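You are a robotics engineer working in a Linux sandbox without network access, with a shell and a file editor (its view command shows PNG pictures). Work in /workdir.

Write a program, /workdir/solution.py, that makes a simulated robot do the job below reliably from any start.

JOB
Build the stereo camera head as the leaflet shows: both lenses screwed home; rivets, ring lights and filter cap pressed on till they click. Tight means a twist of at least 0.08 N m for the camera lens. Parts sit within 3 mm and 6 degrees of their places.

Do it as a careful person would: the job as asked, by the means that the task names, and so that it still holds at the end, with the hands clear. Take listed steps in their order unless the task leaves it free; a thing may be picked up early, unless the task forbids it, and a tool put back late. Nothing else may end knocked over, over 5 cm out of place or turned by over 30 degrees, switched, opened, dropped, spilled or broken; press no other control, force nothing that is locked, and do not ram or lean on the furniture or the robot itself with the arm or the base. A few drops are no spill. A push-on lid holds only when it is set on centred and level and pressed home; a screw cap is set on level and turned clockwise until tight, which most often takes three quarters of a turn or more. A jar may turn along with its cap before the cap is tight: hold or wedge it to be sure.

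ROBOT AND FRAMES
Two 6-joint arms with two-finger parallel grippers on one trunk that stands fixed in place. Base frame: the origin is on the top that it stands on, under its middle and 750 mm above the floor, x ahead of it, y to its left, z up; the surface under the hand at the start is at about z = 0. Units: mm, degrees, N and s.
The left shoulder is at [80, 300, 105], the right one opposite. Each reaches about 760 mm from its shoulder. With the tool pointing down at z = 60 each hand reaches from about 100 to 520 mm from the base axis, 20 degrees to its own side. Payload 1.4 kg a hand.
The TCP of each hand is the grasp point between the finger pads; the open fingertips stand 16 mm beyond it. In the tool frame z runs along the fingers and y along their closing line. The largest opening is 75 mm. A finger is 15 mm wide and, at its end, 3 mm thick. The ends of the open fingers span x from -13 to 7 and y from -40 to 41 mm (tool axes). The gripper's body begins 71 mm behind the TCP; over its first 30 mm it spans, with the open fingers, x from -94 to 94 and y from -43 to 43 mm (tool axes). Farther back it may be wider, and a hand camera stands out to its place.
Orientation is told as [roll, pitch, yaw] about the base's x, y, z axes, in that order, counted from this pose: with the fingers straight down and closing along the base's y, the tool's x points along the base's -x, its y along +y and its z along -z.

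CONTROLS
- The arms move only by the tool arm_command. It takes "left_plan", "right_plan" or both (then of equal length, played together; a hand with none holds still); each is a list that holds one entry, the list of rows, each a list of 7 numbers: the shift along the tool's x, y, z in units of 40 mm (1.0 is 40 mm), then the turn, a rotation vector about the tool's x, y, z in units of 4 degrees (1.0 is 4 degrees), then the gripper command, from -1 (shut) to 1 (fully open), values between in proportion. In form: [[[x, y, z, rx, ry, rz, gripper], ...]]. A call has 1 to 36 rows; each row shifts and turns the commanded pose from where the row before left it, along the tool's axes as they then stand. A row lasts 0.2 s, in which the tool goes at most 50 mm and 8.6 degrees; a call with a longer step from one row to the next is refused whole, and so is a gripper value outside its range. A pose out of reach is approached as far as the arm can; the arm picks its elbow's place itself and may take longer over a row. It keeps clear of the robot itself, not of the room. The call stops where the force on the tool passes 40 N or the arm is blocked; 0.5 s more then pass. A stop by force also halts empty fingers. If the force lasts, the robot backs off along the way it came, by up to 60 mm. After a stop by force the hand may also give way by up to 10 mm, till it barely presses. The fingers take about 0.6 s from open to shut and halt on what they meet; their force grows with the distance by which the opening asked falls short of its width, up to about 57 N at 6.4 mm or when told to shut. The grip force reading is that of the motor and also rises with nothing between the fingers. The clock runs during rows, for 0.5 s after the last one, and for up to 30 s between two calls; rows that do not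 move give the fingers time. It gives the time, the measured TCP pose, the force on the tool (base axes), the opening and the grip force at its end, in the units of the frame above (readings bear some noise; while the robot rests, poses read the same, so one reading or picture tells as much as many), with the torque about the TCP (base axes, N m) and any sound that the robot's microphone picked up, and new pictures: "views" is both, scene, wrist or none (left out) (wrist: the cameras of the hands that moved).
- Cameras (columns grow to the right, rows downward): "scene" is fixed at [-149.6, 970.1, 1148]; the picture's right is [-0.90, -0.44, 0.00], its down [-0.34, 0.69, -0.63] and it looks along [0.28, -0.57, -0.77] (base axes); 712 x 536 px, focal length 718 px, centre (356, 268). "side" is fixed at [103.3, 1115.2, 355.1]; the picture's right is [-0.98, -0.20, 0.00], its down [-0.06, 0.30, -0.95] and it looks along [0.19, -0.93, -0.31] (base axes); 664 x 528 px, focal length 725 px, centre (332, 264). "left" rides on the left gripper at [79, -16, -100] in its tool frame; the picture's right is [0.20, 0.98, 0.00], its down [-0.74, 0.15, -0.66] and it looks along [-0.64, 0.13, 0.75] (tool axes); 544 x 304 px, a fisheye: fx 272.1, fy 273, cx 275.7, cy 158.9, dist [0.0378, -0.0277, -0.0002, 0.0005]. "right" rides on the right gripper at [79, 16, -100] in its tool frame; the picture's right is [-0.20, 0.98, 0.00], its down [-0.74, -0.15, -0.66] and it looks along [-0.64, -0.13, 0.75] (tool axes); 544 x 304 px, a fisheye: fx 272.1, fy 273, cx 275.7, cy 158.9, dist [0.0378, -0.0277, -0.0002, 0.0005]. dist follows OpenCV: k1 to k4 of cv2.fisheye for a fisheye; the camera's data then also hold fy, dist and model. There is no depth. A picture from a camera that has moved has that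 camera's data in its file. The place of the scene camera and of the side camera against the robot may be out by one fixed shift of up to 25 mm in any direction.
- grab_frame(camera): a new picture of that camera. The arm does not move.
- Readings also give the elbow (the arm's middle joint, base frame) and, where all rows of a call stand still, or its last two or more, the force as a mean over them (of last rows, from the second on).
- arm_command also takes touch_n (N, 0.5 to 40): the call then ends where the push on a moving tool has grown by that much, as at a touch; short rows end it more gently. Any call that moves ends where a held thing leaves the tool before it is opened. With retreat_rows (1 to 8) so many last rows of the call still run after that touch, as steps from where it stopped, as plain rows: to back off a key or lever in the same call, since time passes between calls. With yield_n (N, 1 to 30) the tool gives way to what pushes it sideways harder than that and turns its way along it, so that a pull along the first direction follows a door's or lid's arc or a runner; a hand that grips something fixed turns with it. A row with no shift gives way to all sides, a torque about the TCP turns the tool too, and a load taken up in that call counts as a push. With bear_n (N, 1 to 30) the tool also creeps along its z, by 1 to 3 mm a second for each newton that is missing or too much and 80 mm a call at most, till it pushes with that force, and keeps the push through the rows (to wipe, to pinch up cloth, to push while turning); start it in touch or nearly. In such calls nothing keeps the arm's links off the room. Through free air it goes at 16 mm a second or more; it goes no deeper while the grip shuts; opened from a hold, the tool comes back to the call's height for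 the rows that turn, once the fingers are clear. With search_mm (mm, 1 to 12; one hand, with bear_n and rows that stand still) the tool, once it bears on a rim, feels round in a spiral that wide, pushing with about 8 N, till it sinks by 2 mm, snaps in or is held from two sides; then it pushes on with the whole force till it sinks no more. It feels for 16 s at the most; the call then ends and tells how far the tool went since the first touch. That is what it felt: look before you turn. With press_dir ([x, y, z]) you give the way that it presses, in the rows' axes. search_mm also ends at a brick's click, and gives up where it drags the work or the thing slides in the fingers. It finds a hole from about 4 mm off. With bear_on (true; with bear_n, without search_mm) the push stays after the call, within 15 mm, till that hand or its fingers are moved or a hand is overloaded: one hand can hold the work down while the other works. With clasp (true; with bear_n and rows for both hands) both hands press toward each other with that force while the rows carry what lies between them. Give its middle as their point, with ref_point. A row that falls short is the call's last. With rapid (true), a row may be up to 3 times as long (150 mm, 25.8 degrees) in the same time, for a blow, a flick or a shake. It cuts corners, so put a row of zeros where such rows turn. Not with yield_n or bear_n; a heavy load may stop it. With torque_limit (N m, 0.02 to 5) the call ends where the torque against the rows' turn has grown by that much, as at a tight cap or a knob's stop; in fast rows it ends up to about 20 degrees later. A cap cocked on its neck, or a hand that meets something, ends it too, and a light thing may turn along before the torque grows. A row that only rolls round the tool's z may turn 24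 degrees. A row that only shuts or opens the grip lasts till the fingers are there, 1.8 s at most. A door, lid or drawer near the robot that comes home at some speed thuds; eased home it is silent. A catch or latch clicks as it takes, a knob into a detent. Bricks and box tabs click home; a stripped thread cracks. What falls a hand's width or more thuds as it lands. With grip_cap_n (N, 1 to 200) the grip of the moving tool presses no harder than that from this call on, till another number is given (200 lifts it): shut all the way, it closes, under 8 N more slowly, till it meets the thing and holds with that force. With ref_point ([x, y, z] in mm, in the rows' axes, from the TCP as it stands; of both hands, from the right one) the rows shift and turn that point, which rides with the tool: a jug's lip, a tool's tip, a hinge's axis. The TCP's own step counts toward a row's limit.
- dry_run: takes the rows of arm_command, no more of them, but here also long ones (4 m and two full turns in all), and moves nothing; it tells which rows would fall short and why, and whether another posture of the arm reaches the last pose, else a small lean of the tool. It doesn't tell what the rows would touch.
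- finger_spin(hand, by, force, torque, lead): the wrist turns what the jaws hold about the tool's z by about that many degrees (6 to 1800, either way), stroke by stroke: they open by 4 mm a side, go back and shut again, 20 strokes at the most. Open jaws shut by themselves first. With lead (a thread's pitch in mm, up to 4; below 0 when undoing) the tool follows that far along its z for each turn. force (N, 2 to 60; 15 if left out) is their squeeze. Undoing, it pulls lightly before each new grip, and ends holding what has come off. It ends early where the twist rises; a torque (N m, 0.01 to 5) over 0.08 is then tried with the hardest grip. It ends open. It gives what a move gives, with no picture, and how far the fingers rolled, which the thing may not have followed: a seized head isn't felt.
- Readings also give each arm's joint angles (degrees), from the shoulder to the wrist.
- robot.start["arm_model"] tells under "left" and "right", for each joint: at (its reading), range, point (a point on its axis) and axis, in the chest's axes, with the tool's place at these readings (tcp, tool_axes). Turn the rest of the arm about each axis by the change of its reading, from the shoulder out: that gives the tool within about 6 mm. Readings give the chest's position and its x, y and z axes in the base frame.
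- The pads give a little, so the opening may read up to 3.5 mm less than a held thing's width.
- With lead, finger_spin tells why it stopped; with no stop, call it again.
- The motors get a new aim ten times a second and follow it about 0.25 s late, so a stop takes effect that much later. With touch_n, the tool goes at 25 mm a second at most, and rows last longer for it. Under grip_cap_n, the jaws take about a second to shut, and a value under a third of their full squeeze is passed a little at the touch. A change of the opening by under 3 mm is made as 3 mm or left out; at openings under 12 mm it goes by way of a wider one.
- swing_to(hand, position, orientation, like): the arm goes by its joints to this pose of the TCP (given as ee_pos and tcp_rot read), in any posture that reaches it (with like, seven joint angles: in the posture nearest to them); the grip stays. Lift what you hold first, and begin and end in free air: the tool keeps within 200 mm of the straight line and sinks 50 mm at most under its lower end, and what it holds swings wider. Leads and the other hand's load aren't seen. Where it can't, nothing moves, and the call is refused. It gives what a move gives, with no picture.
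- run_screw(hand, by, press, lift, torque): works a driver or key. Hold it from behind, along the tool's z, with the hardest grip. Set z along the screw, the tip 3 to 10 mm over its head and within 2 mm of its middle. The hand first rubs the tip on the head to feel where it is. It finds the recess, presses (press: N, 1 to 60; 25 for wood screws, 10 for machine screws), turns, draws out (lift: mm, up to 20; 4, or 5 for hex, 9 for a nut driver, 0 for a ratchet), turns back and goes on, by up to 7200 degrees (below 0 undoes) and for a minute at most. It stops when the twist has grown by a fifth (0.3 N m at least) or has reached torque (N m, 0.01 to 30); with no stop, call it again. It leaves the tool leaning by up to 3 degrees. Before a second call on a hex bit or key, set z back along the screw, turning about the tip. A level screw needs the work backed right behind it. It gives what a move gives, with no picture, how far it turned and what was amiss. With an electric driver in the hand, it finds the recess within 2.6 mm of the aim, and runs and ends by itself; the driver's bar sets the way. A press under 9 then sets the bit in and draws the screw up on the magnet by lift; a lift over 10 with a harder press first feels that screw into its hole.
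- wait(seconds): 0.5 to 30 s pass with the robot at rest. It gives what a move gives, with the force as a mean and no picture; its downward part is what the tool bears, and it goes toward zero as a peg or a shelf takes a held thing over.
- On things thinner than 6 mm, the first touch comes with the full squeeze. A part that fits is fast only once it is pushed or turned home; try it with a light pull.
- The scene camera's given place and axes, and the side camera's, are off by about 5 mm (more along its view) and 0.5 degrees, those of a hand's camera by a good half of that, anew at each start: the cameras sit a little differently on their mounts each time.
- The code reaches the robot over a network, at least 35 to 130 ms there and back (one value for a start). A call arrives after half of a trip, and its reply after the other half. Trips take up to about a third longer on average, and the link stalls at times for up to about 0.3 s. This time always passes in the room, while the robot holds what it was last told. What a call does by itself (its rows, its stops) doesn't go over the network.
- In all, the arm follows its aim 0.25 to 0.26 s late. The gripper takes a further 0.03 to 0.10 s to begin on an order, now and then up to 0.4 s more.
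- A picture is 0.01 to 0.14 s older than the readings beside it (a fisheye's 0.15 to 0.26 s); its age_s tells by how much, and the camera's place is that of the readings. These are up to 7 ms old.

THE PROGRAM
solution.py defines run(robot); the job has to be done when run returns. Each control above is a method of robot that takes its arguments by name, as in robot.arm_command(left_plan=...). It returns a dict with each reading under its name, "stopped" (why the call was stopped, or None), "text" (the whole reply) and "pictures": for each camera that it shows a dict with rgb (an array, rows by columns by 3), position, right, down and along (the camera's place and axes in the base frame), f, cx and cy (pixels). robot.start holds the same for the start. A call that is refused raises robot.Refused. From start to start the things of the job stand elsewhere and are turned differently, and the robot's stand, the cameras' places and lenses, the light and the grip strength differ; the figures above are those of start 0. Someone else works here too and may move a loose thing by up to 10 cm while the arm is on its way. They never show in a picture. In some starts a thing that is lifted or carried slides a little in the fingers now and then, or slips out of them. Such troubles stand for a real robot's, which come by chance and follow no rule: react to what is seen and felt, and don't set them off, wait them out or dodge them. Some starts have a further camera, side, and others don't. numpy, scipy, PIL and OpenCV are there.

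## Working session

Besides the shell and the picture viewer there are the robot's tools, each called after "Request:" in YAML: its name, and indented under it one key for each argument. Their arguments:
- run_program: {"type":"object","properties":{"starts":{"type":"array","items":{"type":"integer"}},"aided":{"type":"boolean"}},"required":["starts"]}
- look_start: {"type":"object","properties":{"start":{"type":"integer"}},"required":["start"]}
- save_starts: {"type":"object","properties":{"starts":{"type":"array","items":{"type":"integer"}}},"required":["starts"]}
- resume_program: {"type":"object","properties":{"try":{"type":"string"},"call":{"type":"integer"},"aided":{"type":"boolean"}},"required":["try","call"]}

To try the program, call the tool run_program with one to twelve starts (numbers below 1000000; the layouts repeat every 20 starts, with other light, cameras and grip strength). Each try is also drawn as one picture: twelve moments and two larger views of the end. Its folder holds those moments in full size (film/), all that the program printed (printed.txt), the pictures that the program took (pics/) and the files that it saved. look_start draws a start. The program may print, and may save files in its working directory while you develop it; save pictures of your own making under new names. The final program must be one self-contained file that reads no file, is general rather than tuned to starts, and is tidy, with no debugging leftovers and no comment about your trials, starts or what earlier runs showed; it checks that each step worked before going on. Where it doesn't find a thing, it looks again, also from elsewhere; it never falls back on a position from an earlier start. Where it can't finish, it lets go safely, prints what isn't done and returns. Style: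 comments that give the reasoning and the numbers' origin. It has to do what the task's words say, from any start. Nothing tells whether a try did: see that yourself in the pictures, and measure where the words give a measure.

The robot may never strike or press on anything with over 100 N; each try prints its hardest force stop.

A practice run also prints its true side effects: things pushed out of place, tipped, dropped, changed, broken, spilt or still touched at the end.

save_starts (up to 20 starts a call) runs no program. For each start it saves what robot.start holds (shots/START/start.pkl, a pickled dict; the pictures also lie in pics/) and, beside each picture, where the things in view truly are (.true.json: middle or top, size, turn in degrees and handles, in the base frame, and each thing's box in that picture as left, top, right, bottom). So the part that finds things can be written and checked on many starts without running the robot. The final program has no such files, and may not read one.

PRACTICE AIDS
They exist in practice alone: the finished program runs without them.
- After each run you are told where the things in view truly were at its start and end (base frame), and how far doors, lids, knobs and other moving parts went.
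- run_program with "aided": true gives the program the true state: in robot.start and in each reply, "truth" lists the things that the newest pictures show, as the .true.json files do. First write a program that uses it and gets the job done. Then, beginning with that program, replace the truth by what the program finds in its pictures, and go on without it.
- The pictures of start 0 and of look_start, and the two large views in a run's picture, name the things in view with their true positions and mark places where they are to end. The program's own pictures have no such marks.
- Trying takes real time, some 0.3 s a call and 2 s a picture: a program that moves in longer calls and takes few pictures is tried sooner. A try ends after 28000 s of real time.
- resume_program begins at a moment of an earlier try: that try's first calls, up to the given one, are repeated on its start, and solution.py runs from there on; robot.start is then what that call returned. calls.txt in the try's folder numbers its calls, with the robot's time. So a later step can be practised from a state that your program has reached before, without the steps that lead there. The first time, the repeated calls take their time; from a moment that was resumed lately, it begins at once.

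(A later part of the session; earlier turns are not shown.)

```bash
cd /workdir && cat src/f_arm.py
```

```text
# ---------------------------------------------------------------------------------------------
# The arms. Paths are planned in joint angles, so that each joint's friction can be allowed for.
# ---------------------------------------------------------------------------------------------

JOINTS = [0, 1, 3, 4, 5, 6]     # the third of the seven readings stands for no joint
STICK = np.array([0.25, 0.8, 0.45, 0.53, 0.53, 0.4])     # degrees by which a moving joint trails its aim
# Errors of the readings: six joint zeros (degrees), the tool's length, and a rest of play and
# bending (a twist) that is new in every posture.
ERRORS = np.diag(np.square([1.2, 1.5, 1.5, 3.5, 2.5, 1.5, 4.0, 0.8, 0.8, 0.8, 0.25, 0.25, 0.25]))
STIFFNESS = np.array([80.0, 80, 80, 10, 10, 10])       # N m per radian, from pushes on the table
CLEAR = 108.0           # height of the TCP on its way: a held part then passes over the tallest thing
RACK_ROW = 256          # below this row a hand camera sees only its own gripper
WIDEST = 75.0


class Setback(Exception):
    """A step did not work out."""


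class Chain:
    """An arm's kinematics as its readings have it."""

    def __init__(self, start, side):
        model, chest = start["arm_model"][side], np.array(start["chest position"])
        self.at, self.range = np.array(model["at"])[JOINTS], np.array(model["range"])[JOINTS]
        self.points = np.array(model["point"])[JOINTS] + chest
        self.axes = np.array(model["axis"], float)[JOINTS]
        self.axes /= np.linalg.norm(self.axes, axis=1, keepdims=True)
        axes = Rotation.from_matrix(np.array(model["tool_axes"]).T).as_matrix()
        self.tool = frame(np.array(model["tcp"]) + chest, axes)

    def forward(self, q):
        """The tool's pose, and its twist for a degree of each joint."""
        T, axes, points = np.eye(4), [], []
        for axis, point, angle in zip(self.axes, self.points, q - self.at):
            axes.append(T[:3, :3] @ axis)
            points.append(apply(T, point))
            R = turn(axis * angle)
            T = T @ frame(point - R @ point, R)
        T = T @ self.tool
        return T, np.vstack([np.radians(np.cross(axes, T[:3, 3] - np.array(points))).T, np.transpose(axes)])

    def solve(self, T, q):
        """The joint angles near q that give this pose, or None."""
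        q = np.array(q, float)
        for _ in range(40):
            now, slopes = self.forward(q)
            miss = gap(now, T)
            if np.abs(miss).max() < 2e-3:
                return np.r_[q[:5], wrap(q[5])]
            step = np.linalg.solve(slopes.T @ slopes + 1e-4 * np.eye(6), slopes.T @ miss)
            q += step * min(1, 20 / np.abs(step).max())
        return None

    def room(self, q):
        """Degrees to the nearest joint stop."""
        return -90.0 if q is None else min((q - self.range[:, 0]).min(), (self.range[:, 1] - q).min())


class Arm:
    """q is what the joints read, aim the pose last commanded; pose is where the tool truly is."""

    def __init__(self, robot, side, belief):
        self.robot, self.side, self.belief, self.slot = robot, side, belief, None
        self.chain = Chain(robot.start, side)
        self.base = self.chain.points[0, :2]
        self.errors, self.q, self.snapped = np.zeros(13), self.chain.at, False
        belief.reset(self, ERRORS)
        self.take(robot.start)
        self.aim, self.aim_known, self.last_look = self.reading, False, self.reading
        self.stick, self.sag, self.way = STICK.copy(), np.zeros(6), np.zeros(6)
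        self.opening, self.held, self.grasp, self.parked = WIDEST, None, None, False
        self.force = np.zeros(3)
        picture = robot.start["pictures"][side]
        self.mount, self.cast = inv(self.reading) @ View(picture).camera, np.ones(3)

    # -- where the tool is

    def take(self, reply):
        turned = Rotation.from_euler("xyz", reply[self.side + "_tcp_rot"], degrees=True).as_matrix()
        self.reply, self.reading = reply, frame(reply[self.side + "_ee_pos"], turned @ FINGERS_DOWN)
        self.q = self.chain.solve(self.reading, np.array(reply[self.side + "_joint angles"])[JOINTS])
        self.width = reply[self.side + "_grip_width"]
        self.snapped |= "snap" in reply["text"] or "click" in reply["text"]
        self.pose = self.place(self.q)

    def place(self, q):
        return moved(self.chain.forward(q + self.errors[:6])[0] @ frame((0, 0, self.errors[6])), self.errors[7:])

    def joints(self, T, near=None):
        """What the joints must read for the tool to be truly at T; None if nothing will do."""
        if near is None:
            q = np.array([0.0, 10, 100, 70, 90, 0])
            ahead = self.chain.forward(q)[1][5]     # which way the first and last joints turn the tool
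            q[0], q[5] = self.bearing(T) * ahead[0], self.twist(T) * ahead[5]
        else:
            q = near + self.errors[:6]
        q = self.chain.solve(moved(T, -self.errors[7:]) @ frame((0, 0, -self.errors[6])), q)
        return None if q is None else q - self.errors[:6]

    def bearing(self, T):
        return math.degrees(math.atan2(T[1, 3] - self.base[1], T[0, 3] - self.base[0]))

    def twist(self, T):
        """About how far the last joint is turned with the tool at T."""
        return wrap(yaw_of(T) - self.bearing(T))

    def room(self, T):
        return self.chain.room(self.joints(T))

    def error_slopes(self):
        return np.c_[self.chain.forward(self.q + self.errors[:6])[1], np.r_[self.pose[:3, 2], 0, 0, 0], np.eye(6)]

    def correct(self, change):
        self.errors = self.errors + change
        self.pose = self.place(self.q)

    @property
    def camera(self):
        return self.pose @ self.mount

    def look(self, fingers=False):
        """A new picture. The farther the arm has come, the less its last play and bending hold."""
        way = gap(self.last_look, self.reading)
        keep = np.r_[np.ones(7), np.full(6, 0.85 * math.exp(-(norm(way[:3]) + 2 * norm(way[3:])) / 150))]
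        self.belief.fade(self, keep, ERRORS)
        self.correct(self.errors * (keep - 1))
        self.last_look = self.reading
        view = View(self.robot.grab_frame(camera=self.side)["pictures"][self.side], self.camera)
        view.blind[RACK_ROW:] = True
        if not fingers:
            view.mask(Fingers(self.width, 0.8).hulls, inv(self.mount))
            view.white = self.cast * view.white.mean()
        return view

    def find_mount(self):
        """The camera sits some mm off its told place; the open fingers in its picture tell how."""
        view = self.look(fingers=True)
        fit = search(view, Fingers(self.width), self.pose, spread(2.5, 2.5, 0.3, 0.3))
        self.cast = view.white / view.white.mean()      # it stays, and this picture is mostly table
        log('mount', fit.share, gap(self.mount, inv(fit.pose) @ self.camera))  # DEV
        if fit.share > 0.55:
            self.mount = inv(fit.pose) @ self.camera
        return fit.share > 0.55

    # -- moving

    def command(self, rows, **options):
        """Send rows of shift and turn (mm, degrees), each with the opening (mm)."""
        plan = [[*(row[:3] / 40).tolist(), *(row[3:6] / 4).tolist(), float(row[6] / 37.5 - 1)] for row in np.array(rows)]
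        try:
            self.take(self.robot.arm_command(**{self.side + "_plan": [plan]}, **options))
        except self.robot.Refused as why:
            self.forget_aim()
            raise Setback(f"the {self.side} arm refused to move: {why}")
        self.parked = False
        if self.reply["stopped"] or "out of reach" in self.reply["text"]:
            self.forget_aim()
        return self.reply

    def forget_aim(self):
        self.aim, self.aim_known, self.way, self.force = self.reading, False, np.zeros(6), np.zeros(3)
        self.stick, self.sag = STICK.copy(), np.zeros(6)

    def still(self, count):
        return [np.r_[np.zeros(6), self.opening]] * count

    def give(self, q, force):
        """Degrees by which the soft joints' aims must lead for the held part to exert this force."""
        T, slopes = self.chain.forward(q)
        point = T[:3, :3] @ self.held.local[:3, 3] if self.held else np.zeros(3)
        return np.degrees(np.degrees(lever(point) @ slopes)[:3].T @ force / 1000 / STIFFNESS)

    def play(self, path, free=True, rest=2, force=None, **options):
        """Run through joint angles, a row each, leading every joint by what it will trail.
        In free air the miss at the end teaches how much that is. Meanwhile the force on the
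        surroundings (N) goes over to the one given, and stays."""
        rows, last = [], self.q
        forces = np.linspace(self.force, self.force if force is None else force, len(path) + 1)[1:]
        for q, self.force in zip(path, forces):
            self.way = np.clip(self.way + (q - last) / 0.25, -1, 1)
            lead = self.sag + self.way * self.stick + self.give(q, self.force)
            aim = self.chain.forward(np.clip(q + lead, *(self.chain.range + [0.3, -0.3]).T))[0]
            step = gap(self.aim, aim)
            count = math.ceil(max(norm(step[:3]) / 48, norm(step[3:]) / 8.4, 1))    # the limits of a row
            start = self.aim
            for k in range(1, count + 1):
                aim = moved(start, step * k / count)
                change = inv(self.aim) @ aim
                rows.append(np.r_[change[:3, 3], turn_of(change[:3, :3]), self.opening])
                self.aim = aim
            last = q
        rows += self.still(rest)
        for first in range(0, len(rows), 36):
            if self.command(rows[first:first + 36], **options)["stopped"]:
                if free:
                    raise Setback(f"the {self.side} arm was stopped: {self.reply['stopped']}")
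                return
        if free and np.abs(last - self.q).max() > 4:
            self.forget_aim()
            raise Setback(f"the {self.side} arm fell short")
        if free and np.abs(last - self.q).max() < 1.0:      # a greater miss has another cause
            miss = (last - self.q) * (np.abs(self.way) == 1)
            self.sag = np.clip(self.sag + 0.35 * miss, -1, 1)
            self.stick = np.clip(self.stick + 0.2 * miss * self.way, 0.1, 1.3)

    def line(self, T, speed=120.0, start=None):
        """Joint angles to T that start and end softly, and take a held part straight (speed in mm/s)."""
        q = self.q if start is None else start
        ride = self.held.local if self.held else np.eye(4)
        origin = self.place(q) @ ride
        way, path = gap(origin, T @ ride), []
        count = math.ceil(max(norm(way[:3]) / speed, norm(way[3:]) / 25, 0.2) / 0.2)
        for k in range(1, count + 1):
            q = self.joints(moved(origin, way * (1 - math.cos(math.pi * k / count)) / 2) @ inv(ride), q)
            if self.chain.room(q) < 0:
                raise Setback(f"the {self.side} arm can't reach {T[:3, 3].round()}")
            path.append(q)
        return path

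    def sweep(self, q, start, bend=0.0):
        """Joint angles from start to q, all joints together, off the straight way by bend in the middle."""
        way = gap(self.place(start), self.place(q))
        count = math.ceil(max(norm(way[:3]) / 28, np.abs(q - start).max() / 6, norm(way[3:]) / 5, 1))
        shares = (1 - np.cos(np.pi * np.arange(1, count + 1) / count)) / 2
        return [start + (q - start) * s + bend * 4 * s * (1 - s) for s in shares]

    def leaning(self, T):
        """T, or where the wrist's stop forbids it, T with the fingers swung outward."""
        outward = turn((0, 0, self.bearing(T))) @ [0, -1.0, 0]
        for lean in range(0, 41, 4):
            leant = moved(T, np.r_[0, 0, 0, lean * outward])
            if self.room(leant) > 2:
                return leant
        raise Setback(f"the {self.side} arm can't reach {T[:3, 3].round()}")

    def move(self, T, speed=120.0, **options):
        self.play(self.line(T, speed), **options)

    def push(self, force, rows=4):
        """Stay in place, and go over to exerting this force."""
        self.play([self.q] * rows, free=False, force=force)

    def rise(self):
        """Go straight up until nothing is in the way, and make sure of the commanded pose."""
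        path = self.line(self.leaning(raised(self.pose, CLEAR - self.pose[2, 3]))) if self.pose[2, 3] < CLEAR - 3 else []
        if self.aim_known:
            return path
        self.play(path, free=False, rest=1)
        self.forget_aim()
        self.pin_aim()
        return []

    def travel(self, T):
        """Go to T over everything: up, across, and down. Long swings keep in, away from the leaflet."""
        over = self.leaning(raised(T, max(CLEAR - T[2, 3], 0)))
        path = self.rise()
        start, end = path[-1] if path else self.q, self.joints(over)
        if abs(end[0] - start[0]) > 35:
            middle = self.place((start + end) / 2)
            out = middle[:2, 3] - self.base
            middle = tool_down((*(self.base + out * min(1, 250 / norm(out))), CLEAR + 8), yaw_of(middle))
            path += self.sweep(end, start, self.joints(middle, (start + end) / 2) - (start + end) / 2)
        else:
            path += self.sweep(end, start)
        self.play(path + self.line(self.leaning(T), start=path[-1]))
        self.pin_aim()

    def park(self):
        if not self.parked:
            outward = np.sign(self.base[1])
            self.travel(tool_down((*(self.base + [190, 130 * outward]), 130), 35 * outward))
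            self.parked = True

    def pin_aim(self):
        """Rows are steps from a commanded pose that no reading tells, and that creeps by some
        0.4 mm on a long way. A swing to where it should be sets it outright."""
        angles = Rotation.from_matrix(self.aim[:3, :3] @ FINGERS_DOWN).as_euler("xyz", degrees=True)
        try:
            self.take(self.robot.swing_to(hand=self.side, position=self.aim[:3, 3].tolist(), orientation=angles.tolist()))
            self.aim_known = True
        except self.robot.Refused as why:
            log('swing refused', why)  # DEV
            pass

    def run_up(self, q, point):
        """Joint angles about 9 mm over q, with every joint well outside its sticking band."""
        T = self.place(q)
        slopes = (lever(apply(T, point) - T[:3, 3]) @ self.chain.forward(q)[1])[:3]
        random = np.random.default_rng(0)
        steps = random.uniform(1.1, 2.2, (3000, 6)) * random.choice([-1, 1], (3000, 6))
        steps[:, 1] = np.abs(steps[:, 1]) * np.sign(slopes[2, 1])   # the shoulder comes down last
        cost = np.linalg.norm((steps @ slopes.T - 9 * UP) * [1, 1, 0.5], axis=1)
        inside = ((q + steps > self.chain.range[:, 0] + 1) & (q + steps < self.chain.range[:, 1] - 1)).all(1)
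        return steps[np.argmin(cost + 10 * ~inside)]

    def settle(self, T, points, within, tries=6):
        """Bring points of the tool to their places for the pose T. Sticking joints move in jerks of
        a mm or more, but after a soft run-up they land within about 0.35 mm: so try and try again."""
        q = self.joints(T, self.q)
        if self.chain.room(q) < 0:
            raise Setback(f"the {self.side} arm can't reach {T[:3, 3].round()}")
        back = self.run_up(q, np.mean(points, 0))
        for _ in range(tries):
            self.play(self.line(self.place(q + back)) + [q + back * (1 - k / 6) ** 2 for k in range(7)])
            miss = apply(self.pose, points) - apply(T, points)
            if norm(miss[:, :2]) / math.sqrt(len(miss)) < within and abs(miss[:, 2].mean()) < 1.0:
                break

    def grip(self, opening, squeeze=200):
        self.opening = float(np.clip(opening, 0, WIDEST))
        self.command(self.still(3), grip_cap_n=squeeze)
```

```bash
cd /workdir && cat src/g_watch.py; cat dev/hooks.py dev/x9.py dev/x8.py
```

```text
# ---------------------------------------------------------------------------------------------
# Finding the things, and keeping track of them.
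# ---------------------------------------------------------------------------------------------

KIT = [(HOUSING, 1), (PLATE, 1), (BOARD, 2), (PROJECTOR, 1), (MOUNT, 2), (RING, 2), (CAP, 1),
       (RIVET, 4), (LENS, 2)]     # large things come first: they show up the arm's errors best
FOUND, SURE = 0.43, 0.6     # shares of edges: a right fit has 0.5 to 0.85, a wrong one under 0.4
STAND_X, STAND_Y = 335, 400     # beyond this x, between these y, the leaflet stands


class Ground:
    """A map of what is dark on the table: the trays, and whatever else is there."""

    def __init__(self):
        self.cells = np.stack(np.meshgrid(np.arange(40, 420, 5.0), np.arange(-450, 450, 5.0), [4.0]), -1)[:, :, 0]
        self.votes = np.zeros(self.cells.shape[:2], np.float32)

    def note(self, view, others):
        points = self.cells.reshape(-1, 3)
        shown = view.shows(points, others) & (np.linalg.norm(points - view.camera[:3, 3], axis=1) < 400)
        dark = view.colour(["slate", "black"])[view.at(view.project(points))]
        self.votes += (shown * (2 * dark - 1)).reshape(self.votes.shape)

    def blocked(self):
        """The dark cells, without specks."""
        return self.cells[cv2.morphologyEx(np.uint8(self.votes > 0), cv2.MORPH_OPEN, np.ones((3, 3), np.uint8)) > 0]


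class Bench:
    """The two arms and the things on the table."""

    def __init__(self, robot):
        self.belief, self.ground = Belief(), Ground()
        self.arms = [Arm(robot, side, self.belief) for side in ("left", "right")]
        self.things = [Thing(kind) for kind, count in KIT for _ in range(count)]
        for thing in self.things:
            self.belief.reset(thing, np.eye(6))
        self.housing, self.plate = self.all(HOUSING)[0], self.all(PLATE)[0]
        self.feet = np.array([(0, 0, 0)] + [(*arm.base, 0) for arm in self.arms])   # of the pole and the arms

    def all(self, kind):
        return [thing for thing in self.things if thing.kind is kind]

    def near(self, point, radius):
        return [t for t in self.things if t.known and norm(t.pose[:2, 3] - point[:2]) < radius + norm(t.kind.half)]

    def contents(self, thing):
        """The parts that are seated in a thing, the largest first."""
        return sorted((t for t in self.things if t.seated and t.holder is thing), key=lambda t: -t.kind.size)

    def shape(self, thing):
        """The housing is looked for together with its parts."""
        parts = [(t.body, t.local) for t in self.contents(thing)]
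        return Group([(thing.body, np.eye(4))] + parts) if parts else thing.body

    def face(self, thing):
        """Whose colours a thing shows from above, and at what height: the face plate covers the housing."""
        return (PLATE, WALL_Z) if thing is self.housing and self.plate.seated else (thing.kind, 0.0)

    def around(self, thing, but=()):
        """What may hide a thing, as bodies with their poses."""
        return [(t.body, t.pose) for t in self.near(thing.pose[:3, 3], norm(thing.kind.half) + 40)
                if t is not thing and t not in but and (t.holder is not self.housing or self.housing.known)]

    def hand_over(self, thing, holder, doubt, pose=None):
        """From now on the thing rides with this tool or housing, or (None) lies in the room."""
        pose = thing.pose if pose is None else pose
        axes = both(holder.pose[:3, :3].T) if holder else np.eye(6)
        thing.local, thing.holder = inv(holder.pose) @ pose if holder else pose, holder
        self.belief.reset(thing, axes @ doubt @ axes.T)

    def lose(self, thing):
        log('LOST', thing.kind.name, thing.pose[:3, 3])  # DEV
        thing.local, thing.holder, thing.known = thing.pose, None, False
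        thing.last_seen, thing.failed = thing.local, []

    def colouring(self, view, thing, T, others):
        """What tint() makes of a thing at T. Where a thing is expected, gloss may stand for its colour."""
        kind, z = self.face(thing)
        return [measure[0] for measure in tint(view, kind, raised(T, z)[None], others, ["grey"] * thing.known)]

    def good(self, view, thing, fit, others):
        """Whether to believe a fit. More is asked of a new find than of a thing that was expected."""
        suit, apart, _ = self.colouring(view, thing, fit.pose, others)
        log(f'    {thing.kind.name} share {fit.share:.2f} n {fit.count} tint {suit:.2f} {apart:.2f}', gap(thing.pose, fit.pose))  # DEV
        if thing.known:
            return fit.share > FOUND and fit.count >= 8 and suit > 0.2
        return fit.share > SURE - 0.03 and fit.count >= 12 + thing.kind.size / 4 and suit * apart > 0.4

    def sight(self, arm, view, thing):
        """Fit a known thing and learn from it. False if it isn't there, None if the view can't tell."""
        view.camera = arm.camera
        T, doubt, body = thing.pose, self.belief.doubt(arm, thing), self.shape(thing)
        if norm(T[:3, 3] - arm.camera[:3, 3]) > 260 + 1.5 * thing.kind.size:
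            return None
        others = self.around(thing, self.contents(thing))
        points = view.outline(body, T, others)[0]
        if len(points) < max(8, 0.3 * thing.kind.size):
            return None
        slopes = pixel_slopes(view, T, points[::5, 1])
        blur = math.sqrt(np.einsum("nki,ij,nkj->", slopes, doubt, slopes) / len(slopes))
        fit = refine(view, body, T, 2 * doubt, others) if blur < 2.5 else Fit(T)
        if fit.share < SURE:
            fit = max(fit, search(view, body, T, 2 * doubt, others), key=lambda f: f.share)
        stray = np.zeros((6, 6))
        # It may have been nudged, or have slid and swung between the pads. The housing's thin
        # walls fit quite well one wall's thickness off, so there a better fit is always sought.
        if fit.share < SURE or thing is self.housing:
            wide = (np.diag(np.square([12, 0.5, 7, 1.5, 10, 1.5])) if thing.holder is arm
                    else spread(4, 0.1, 0.1, 3) if thing is self.housing else spread(5, 2, 2, 5))
            axes = both(thing.holder.pose[:3, :3]) if thing.holder else np.eye(6)
            other = search(view, body, T, 2 * doubt + axes @ wide @ axes.T, others)
            margin = 0.04 if thing is self.housing else 0.1
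            if other.share > max(fit.share + margin, FOUND + 0.07) and other.count > 0.6 * len(points):
                log('    stray', fit.share, gap(fit.pose, other.pose))  # DEV
                fit, stray = other, wide
        if not self.good(view, thing, fit, others):
            suit, _, shown = self.colouring(view, thing, T, others)
            # A black part in the fingers shows few edges against a dark ground.
            return None if shown < 0.5 or (thing.holder is arm and suit > 0.7) else False
        self.belief.loosen(thing, stray)
        self.take_in(arm, view, thing, fit)
        return True

    def take_in(self, arm, view, thing, fit):
        """Learn from a fit. That of the housing with its parts only serves to start from: each
        has its own play, so each is fitted anew."""
        if not self.contents(thing):
            return self.belief.learn(arm, thing, fit)
        anchor = inv(view.camera) @ fit.pose
        for member in [thing] + self.contents(thing):
            view.camera = arm.camera
            shift = view.camera @ anchor @ inv(thing.pose)
            others = [(t.body, shift @ t.pose if thing in (t, t.holder) else t.pose)
                      for t in self.near(member.pose[:3, 3], norm(member.kind.half) + 40) if t is not member]
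            own = refine(view, member.body, shift @ member.pose, spread(0.8, 0.5, 0.3, 0.5), others, (2.5, 2, 1.5))
            if own.share > FOUND and own.count >= 8:
                self.belief.learn(arm, member, own)
            log(f'      . {member.kind.name} share {own.share:.2f} n {own.count}', member.local[:3, 3], yaw_of(member.local))  # DEV

    def discover(self, arm, view, kind):
        """Look for missing things of this kind in the whole picture."""
        missing = [thing for thing in self.all(kind) if not thing.known]
        if not missing:
            return
        # One that was handled may have dropped, even onto the housing. Flat things may
        # lie on others; the rest stand on the table, in a tray or in a socket.
        dropped = kind is not HOUSING and any(thing.home is not None for thing in missing)
        rise, tilt = (9, 7) if dropped else {PLATE: (8, 4), BOARD: (6, 4), HOUSING: (0.3, 0.1)}.get(kind, (0.6, 0.4))
        face, above = self.face(missing[0])
        for z in [kind.rest, WALL_Z - 8] if dropped else [kind.rest]:
            view.camera = scanned = arm.camera
            for guess in scan(view, face, arm.pose[:3, 3], 260, z + above):
                # Each find corrects the camera's pose, so keep to the ray on which this one showed.
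                view.camera = arm.camera
                sight = arm.camera[:3, :3] @ apply(inv(scanned), guess[:3, 3] - above * UP)
                guess = frame(arm.camera[:3, 3] + sight * (z - arm.camera[2, 3]) / sight[2], guess[:3, :3])
                if not missing or self.taken(kind, guess):
                    continue
                thing = missing[0]
                if kind is HOUSING and thing.last_seen is not None:     # its parts tell its ends apart
                    guess = guess @ flat(yaw=180 * round(wrap(yaw_of(thing.last_seen) - yaw_of(guess)) / 180))
                self.hand_over(thing, None, spread(100, rise, tilt, 12 if kind.period else 0.01), guess)
                # The colours have told its direction from the camera, but not its distance.
                told = np.pad(np.eye(3) - np.outer(sight, sight) / (sight @ sight), (0, 3)) / (2 + kind.size / 12) ** 2
                doubt = np.linalg.inv(np.linalg.inv(self.belief.doubt(arm, thing)) + told)
                body, others = self.shape(thing), self.around(thing)
                fit = search(view, body, guess, doubt, others)
                if 0.3 < fit.share < SURE:
                    fit = max(fit, search(view, body, fit.pose, doubt / 3, others), key=lambda f: f.share)
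                if self.good(view, thing, fit, others) and not self.taken(kind, fit.pose):
                    self.belief.learn(arm, thing, fit)
                    thing.known = True
                    missing.remove(thing)
                    log('FOUND', kind.name, thing.pose[:3, 3], yaw_of(thing.pose), tilt_of(thing.pose))  # DEV

    def taken(self, kind, T):
        """Whether another of its kind is there already, or the robot's own feet, which are black too."""
        return (any(t.known and norm(t.pose[:2, 3] - T[:2, 3]) < 0.7 * kind.size for t in self.all(kind))
                or np.linalg.norm(self.feet[:, :2] - T[:2, 3], axis=1).min() < 90)

    def observe(self, arm, *things, seek=()):
        """Take a picture, fit these things, and look for missing ones of the kinds to seek.
        Tells for each thing what sight() made of it."""
        view, seen = arm.look(), dict.fromkeys(things)
        for thing in seen:
            if thing.known and not thing.seated and (thing.holder is not self.housing or self.housing.known):
                seen[thing] = self.sight(arm, view, thing)
            if seen[thing] is False and thing.holder is None and thing.kind in seek:
                self.lose(thing)
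        for kind in seek:
            self.discover(arm, view, kind)
        if seek and self.housing.known:
            view.camera = arm.camera
            self.ground.note(view, [(t.body, t.pose) for t in self.things if t.known and t.kind.size > 100])
        snap(self, arm, view, [t for t in self.things if t.known] if seek else things)  # DEV
        return seen

    def lookouts(self, arm):
        """Poses from which a hand camera covers the table within the arm's reach: first a near arc,
        then a far one, and then both again with the fingers, which hide much, turned aside."""
        inward, poses = -np.sign(arm.base[1]), []
        for twist in (0, 50):
            for radius, z, bearings in ((240, 135, (45, 72, 15, -15, -45, -68)), (330, 120, (-60, -35, -10, 20, 45, 68))):
                for bearing in inward * np.array(bearings):
                    x, y = arm.base + radius * turn((0, 0, bearing))[:2, 0]
                    poses.append(tool_down((min(x, STAND_X) if abs(y) < STAND_Y else x, y, z), bearing + twist))
        return poses

    def survey(self, arm, poses, enough, kinds):
        """Look from one pose after another until enough() holds."""
        for T in poses:
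            if enough():
                break
            self.clear_way(arm)
            arm.travel(T)
            self.observe(arm, *self.things, seek=kinds)
        return enough()

    def find(self, thing):
        """Look for a missing thing: first round where it was last, then all over the table."""
        def enough():
            return thing.known
        places = [thing.last_seen] + [t.pose if t.home is None else t.home for t in self.all(thing.kind) if t.known]
        hint = next((T[:2, 3] for T in places if T is not None), np.array([300.0, 0]))
        for arm in sorted(self.arms, key=lambda a: norm(a.base - hint)):
            poses = sorted(self.lookouts(arm), key=lambda T: norm(T[:2, 3] - hint))
            if self.survey(arm, poses, enough, [thing.kind]):
                return
        raise Setback(f"no {thing.kind.name} to be found")

    def clear_way(self, arm):
        """The arms keep each other off by some 250 mm, so the idle one waits out at its side."""
        for other in self.arms:
            if other is not arm:
                other.park()


import pickle, time, io, sys, traceback, os
np.set_printoptions(precision=2,suppress=True,linewidth=200)
os.makedirs('o',exist_ok=True); _T0=time.time(); _LOG=open('log.txt','w'); _S=dict(calls=0,clock=0,pic=0)
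def log(*a):
    print('%4d %5.0f'%(_S['calls'],_S['clock']),*[('%.2f'%x if isinstance(x,float) else x) for x in a],file=_LOG,flush=True)
class Spy:
    def __init__(s,robot): s._r=robot; s.start=robot.start; s.Refused=robot.Refused
    def __getattr__(s,name):
        f=getattr(s._r,name)
        def call(**kw):
            try: r=f(**kw)
            finally: _S['calls']+=1
            _S['clock']=r.get('clock',_S['clock'])
            extra=[l for l in r['text'].split('\n') if l and not l.startswith(('left_','right_','clock','chest','left joints','right joints','taken','picture'))]
            if name!='grab_frame' and (extra or r.get('stopped')): log('  !!',name,r.get('stopped') or '','|'.join(extra)[:400])
            return r
        return call
def snap(job,arm,view,things):
    view.camera=arm.camera; s=2
    im=cv2.resize((255*(view.rgb[:270]/255)**0.65).astype(np.uint8),None,fx=s,fy=s,interpolation=cv2.INTER_CUBIC)
    for t in things:
        p,tg,w=view.outline(t.body,t.pose,[(o.body,o.pose) for o in job.things if o is not t and o.known and norm(o.pose[:3,3]-t.pose[:3,3])<160])
        if len(p):
            u=((view.project(apply(t.pose,p[:,1::2].reshape(-1,3)))+0.5)*s-0.5).round().astype(int); u=u[u[:,1]<im.shape[0]]
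            u=u[(u>=0).all(1)&(u[:,0]<im.shape[1])]; im[u[:,1],u[:,0]]=(0,255,0) if t.holder is arm else (255,0,0)
    os.makedirs('o',exist_ok=True); cv2.imwrite('o/%04d.jpg'%_S['calls'],im[...,::-1],[1,92])
    pickle.dump(dict(side=arm.side,camera=view.camera,mount=arm.mount,width=arm.width,things=[(t.kind.name,t.pose,t.holder is arm,t in things) for t in job.things if t.known],white=view.white),open('o/%04d.pkl'%_S['calls'],'wb'))
def _named():
    return {k:v for k,v in globals().items() if isinstance(v,(type,Kind)) and getattr(v,'__module__',None)==Kind.__module__}
def checkpoint(job,tag):
    names={id(v):k for k,v in _named().items()}; names.update({id(getattr(v,a)):k+'.'+a for k,v in _named().items() if isinstance(v,Kind) for a in ('body','stowed')})
    class P(pickle.Pickler):
        def persistent_id(s,o): return 'robot' if isinstance(o,Spy) else names.get(id(o))
    d={k:v for k,v in job.__dict__.items() if k!='steps'}
    P(open('o/state_%d.pkl'%_S['calls'],'wb')).dump((d,[(s.part,s.turned,s.done,s.entered,s.fast) for s in job.steps],dict(_S))); log('STATE',tag,[s.done for s in job.steps].count(True),'wall',time.time()-_T0,'cpu',time.process_time())
def restore(robot,path,Job=None):
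    Job=Job or globals()['Job']
    class U(pickle.Unpickler):
        def persistent_load(s,k): return robot if k=='robot' else eval(k)
    d,steps,S=U(open(path,'rb')).load(); _S.update(S)
    job=Job.__new__(Job); init=Bench.__init__; Bench.__init__=lambda s,r:s.__dict__.update(d); job.__init__(robot); Bench.__init__=init
    for s,x in zip(job.steps,steps): s.part,s.turned,s.done,s.entered,s.fast=(*x,False,False)[:5]
    for t in job.things:
        if not hasattr(t,'seated'): t.seated=t in job.fitted()
    for a in job.arms: a.snapped=getattr(a,'snapped',False)
    job.begun=True
    return job

def truth_log(robot,job,side):
    L=list(robot.grab_frame(camera='scene').get('truth') or [])+list(robot.grab_frame(camera=side).get('truth') or [])
    H=[t for t in L if t['name']=='camera housing']
    if not H: return
    T=flat(*H[0]['centre'][:2],0,H[0]['yaw']); done=set()
    for t in L:
        p=apply(inv(T),t['centre'])
        if abs(p[0])<110 and abs(p[1])<50 and (t['name'],tuple(t['centre'])) not in done:
            done.add((t['name'],tuple(t['centre']))); log('TRUTH',t['name'],p.round(1),t['foot_top_z'],t['tilt'],t['yaw'])
class X(Job):
    def inspect(s,arm,step):
        try: Job.inspect(s,arm,step)
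        finally:
            if step.kind is PLATE or step is s.steps[9] or step is s.steps[-1]: truth_log(arm.robot,s,arm.side)
def run(robot):
    robot=Spy(robot); job=X(robot)
    try:
        job.prepare(); job.assemble(); log('ALL DONE'); print('ALL DONE')
    except Exception: log(traceback.format_exc())
class X(Job):
    def inspect(s,arm,step):
        try: Job.inspect(s,arm,step)
        finally: truth_log(arm.robot,s,arm.side)
def run(robot):
    robot=Spy(robot); s=restore(robot,'/workdir/runs/017_start1/o/state_513.pkl',X)
    try:
        # the rivets of that try are loose: leave them out of the picture
        for st in s.steps:
            if st.kind is RIVET: st.part.known=False; st.part.seated=False; st.part.holder=None
            elif st.done:
                seat=st.seat()@st.turned; m=gap(seat,st.part.local); log(st.name,m)
                s.hand_over(st.part,s.housing,spread(0.6,0.1,0.1,0.4),s.housing.pose@moved(seat,m.clip(-1,1)*[1,1,0,0,0,1]))
        step=next(x for x in s.steps if not x.done); step.entered=True
        s.assemble()
    except Exception: log(traceback.format_exc())
```

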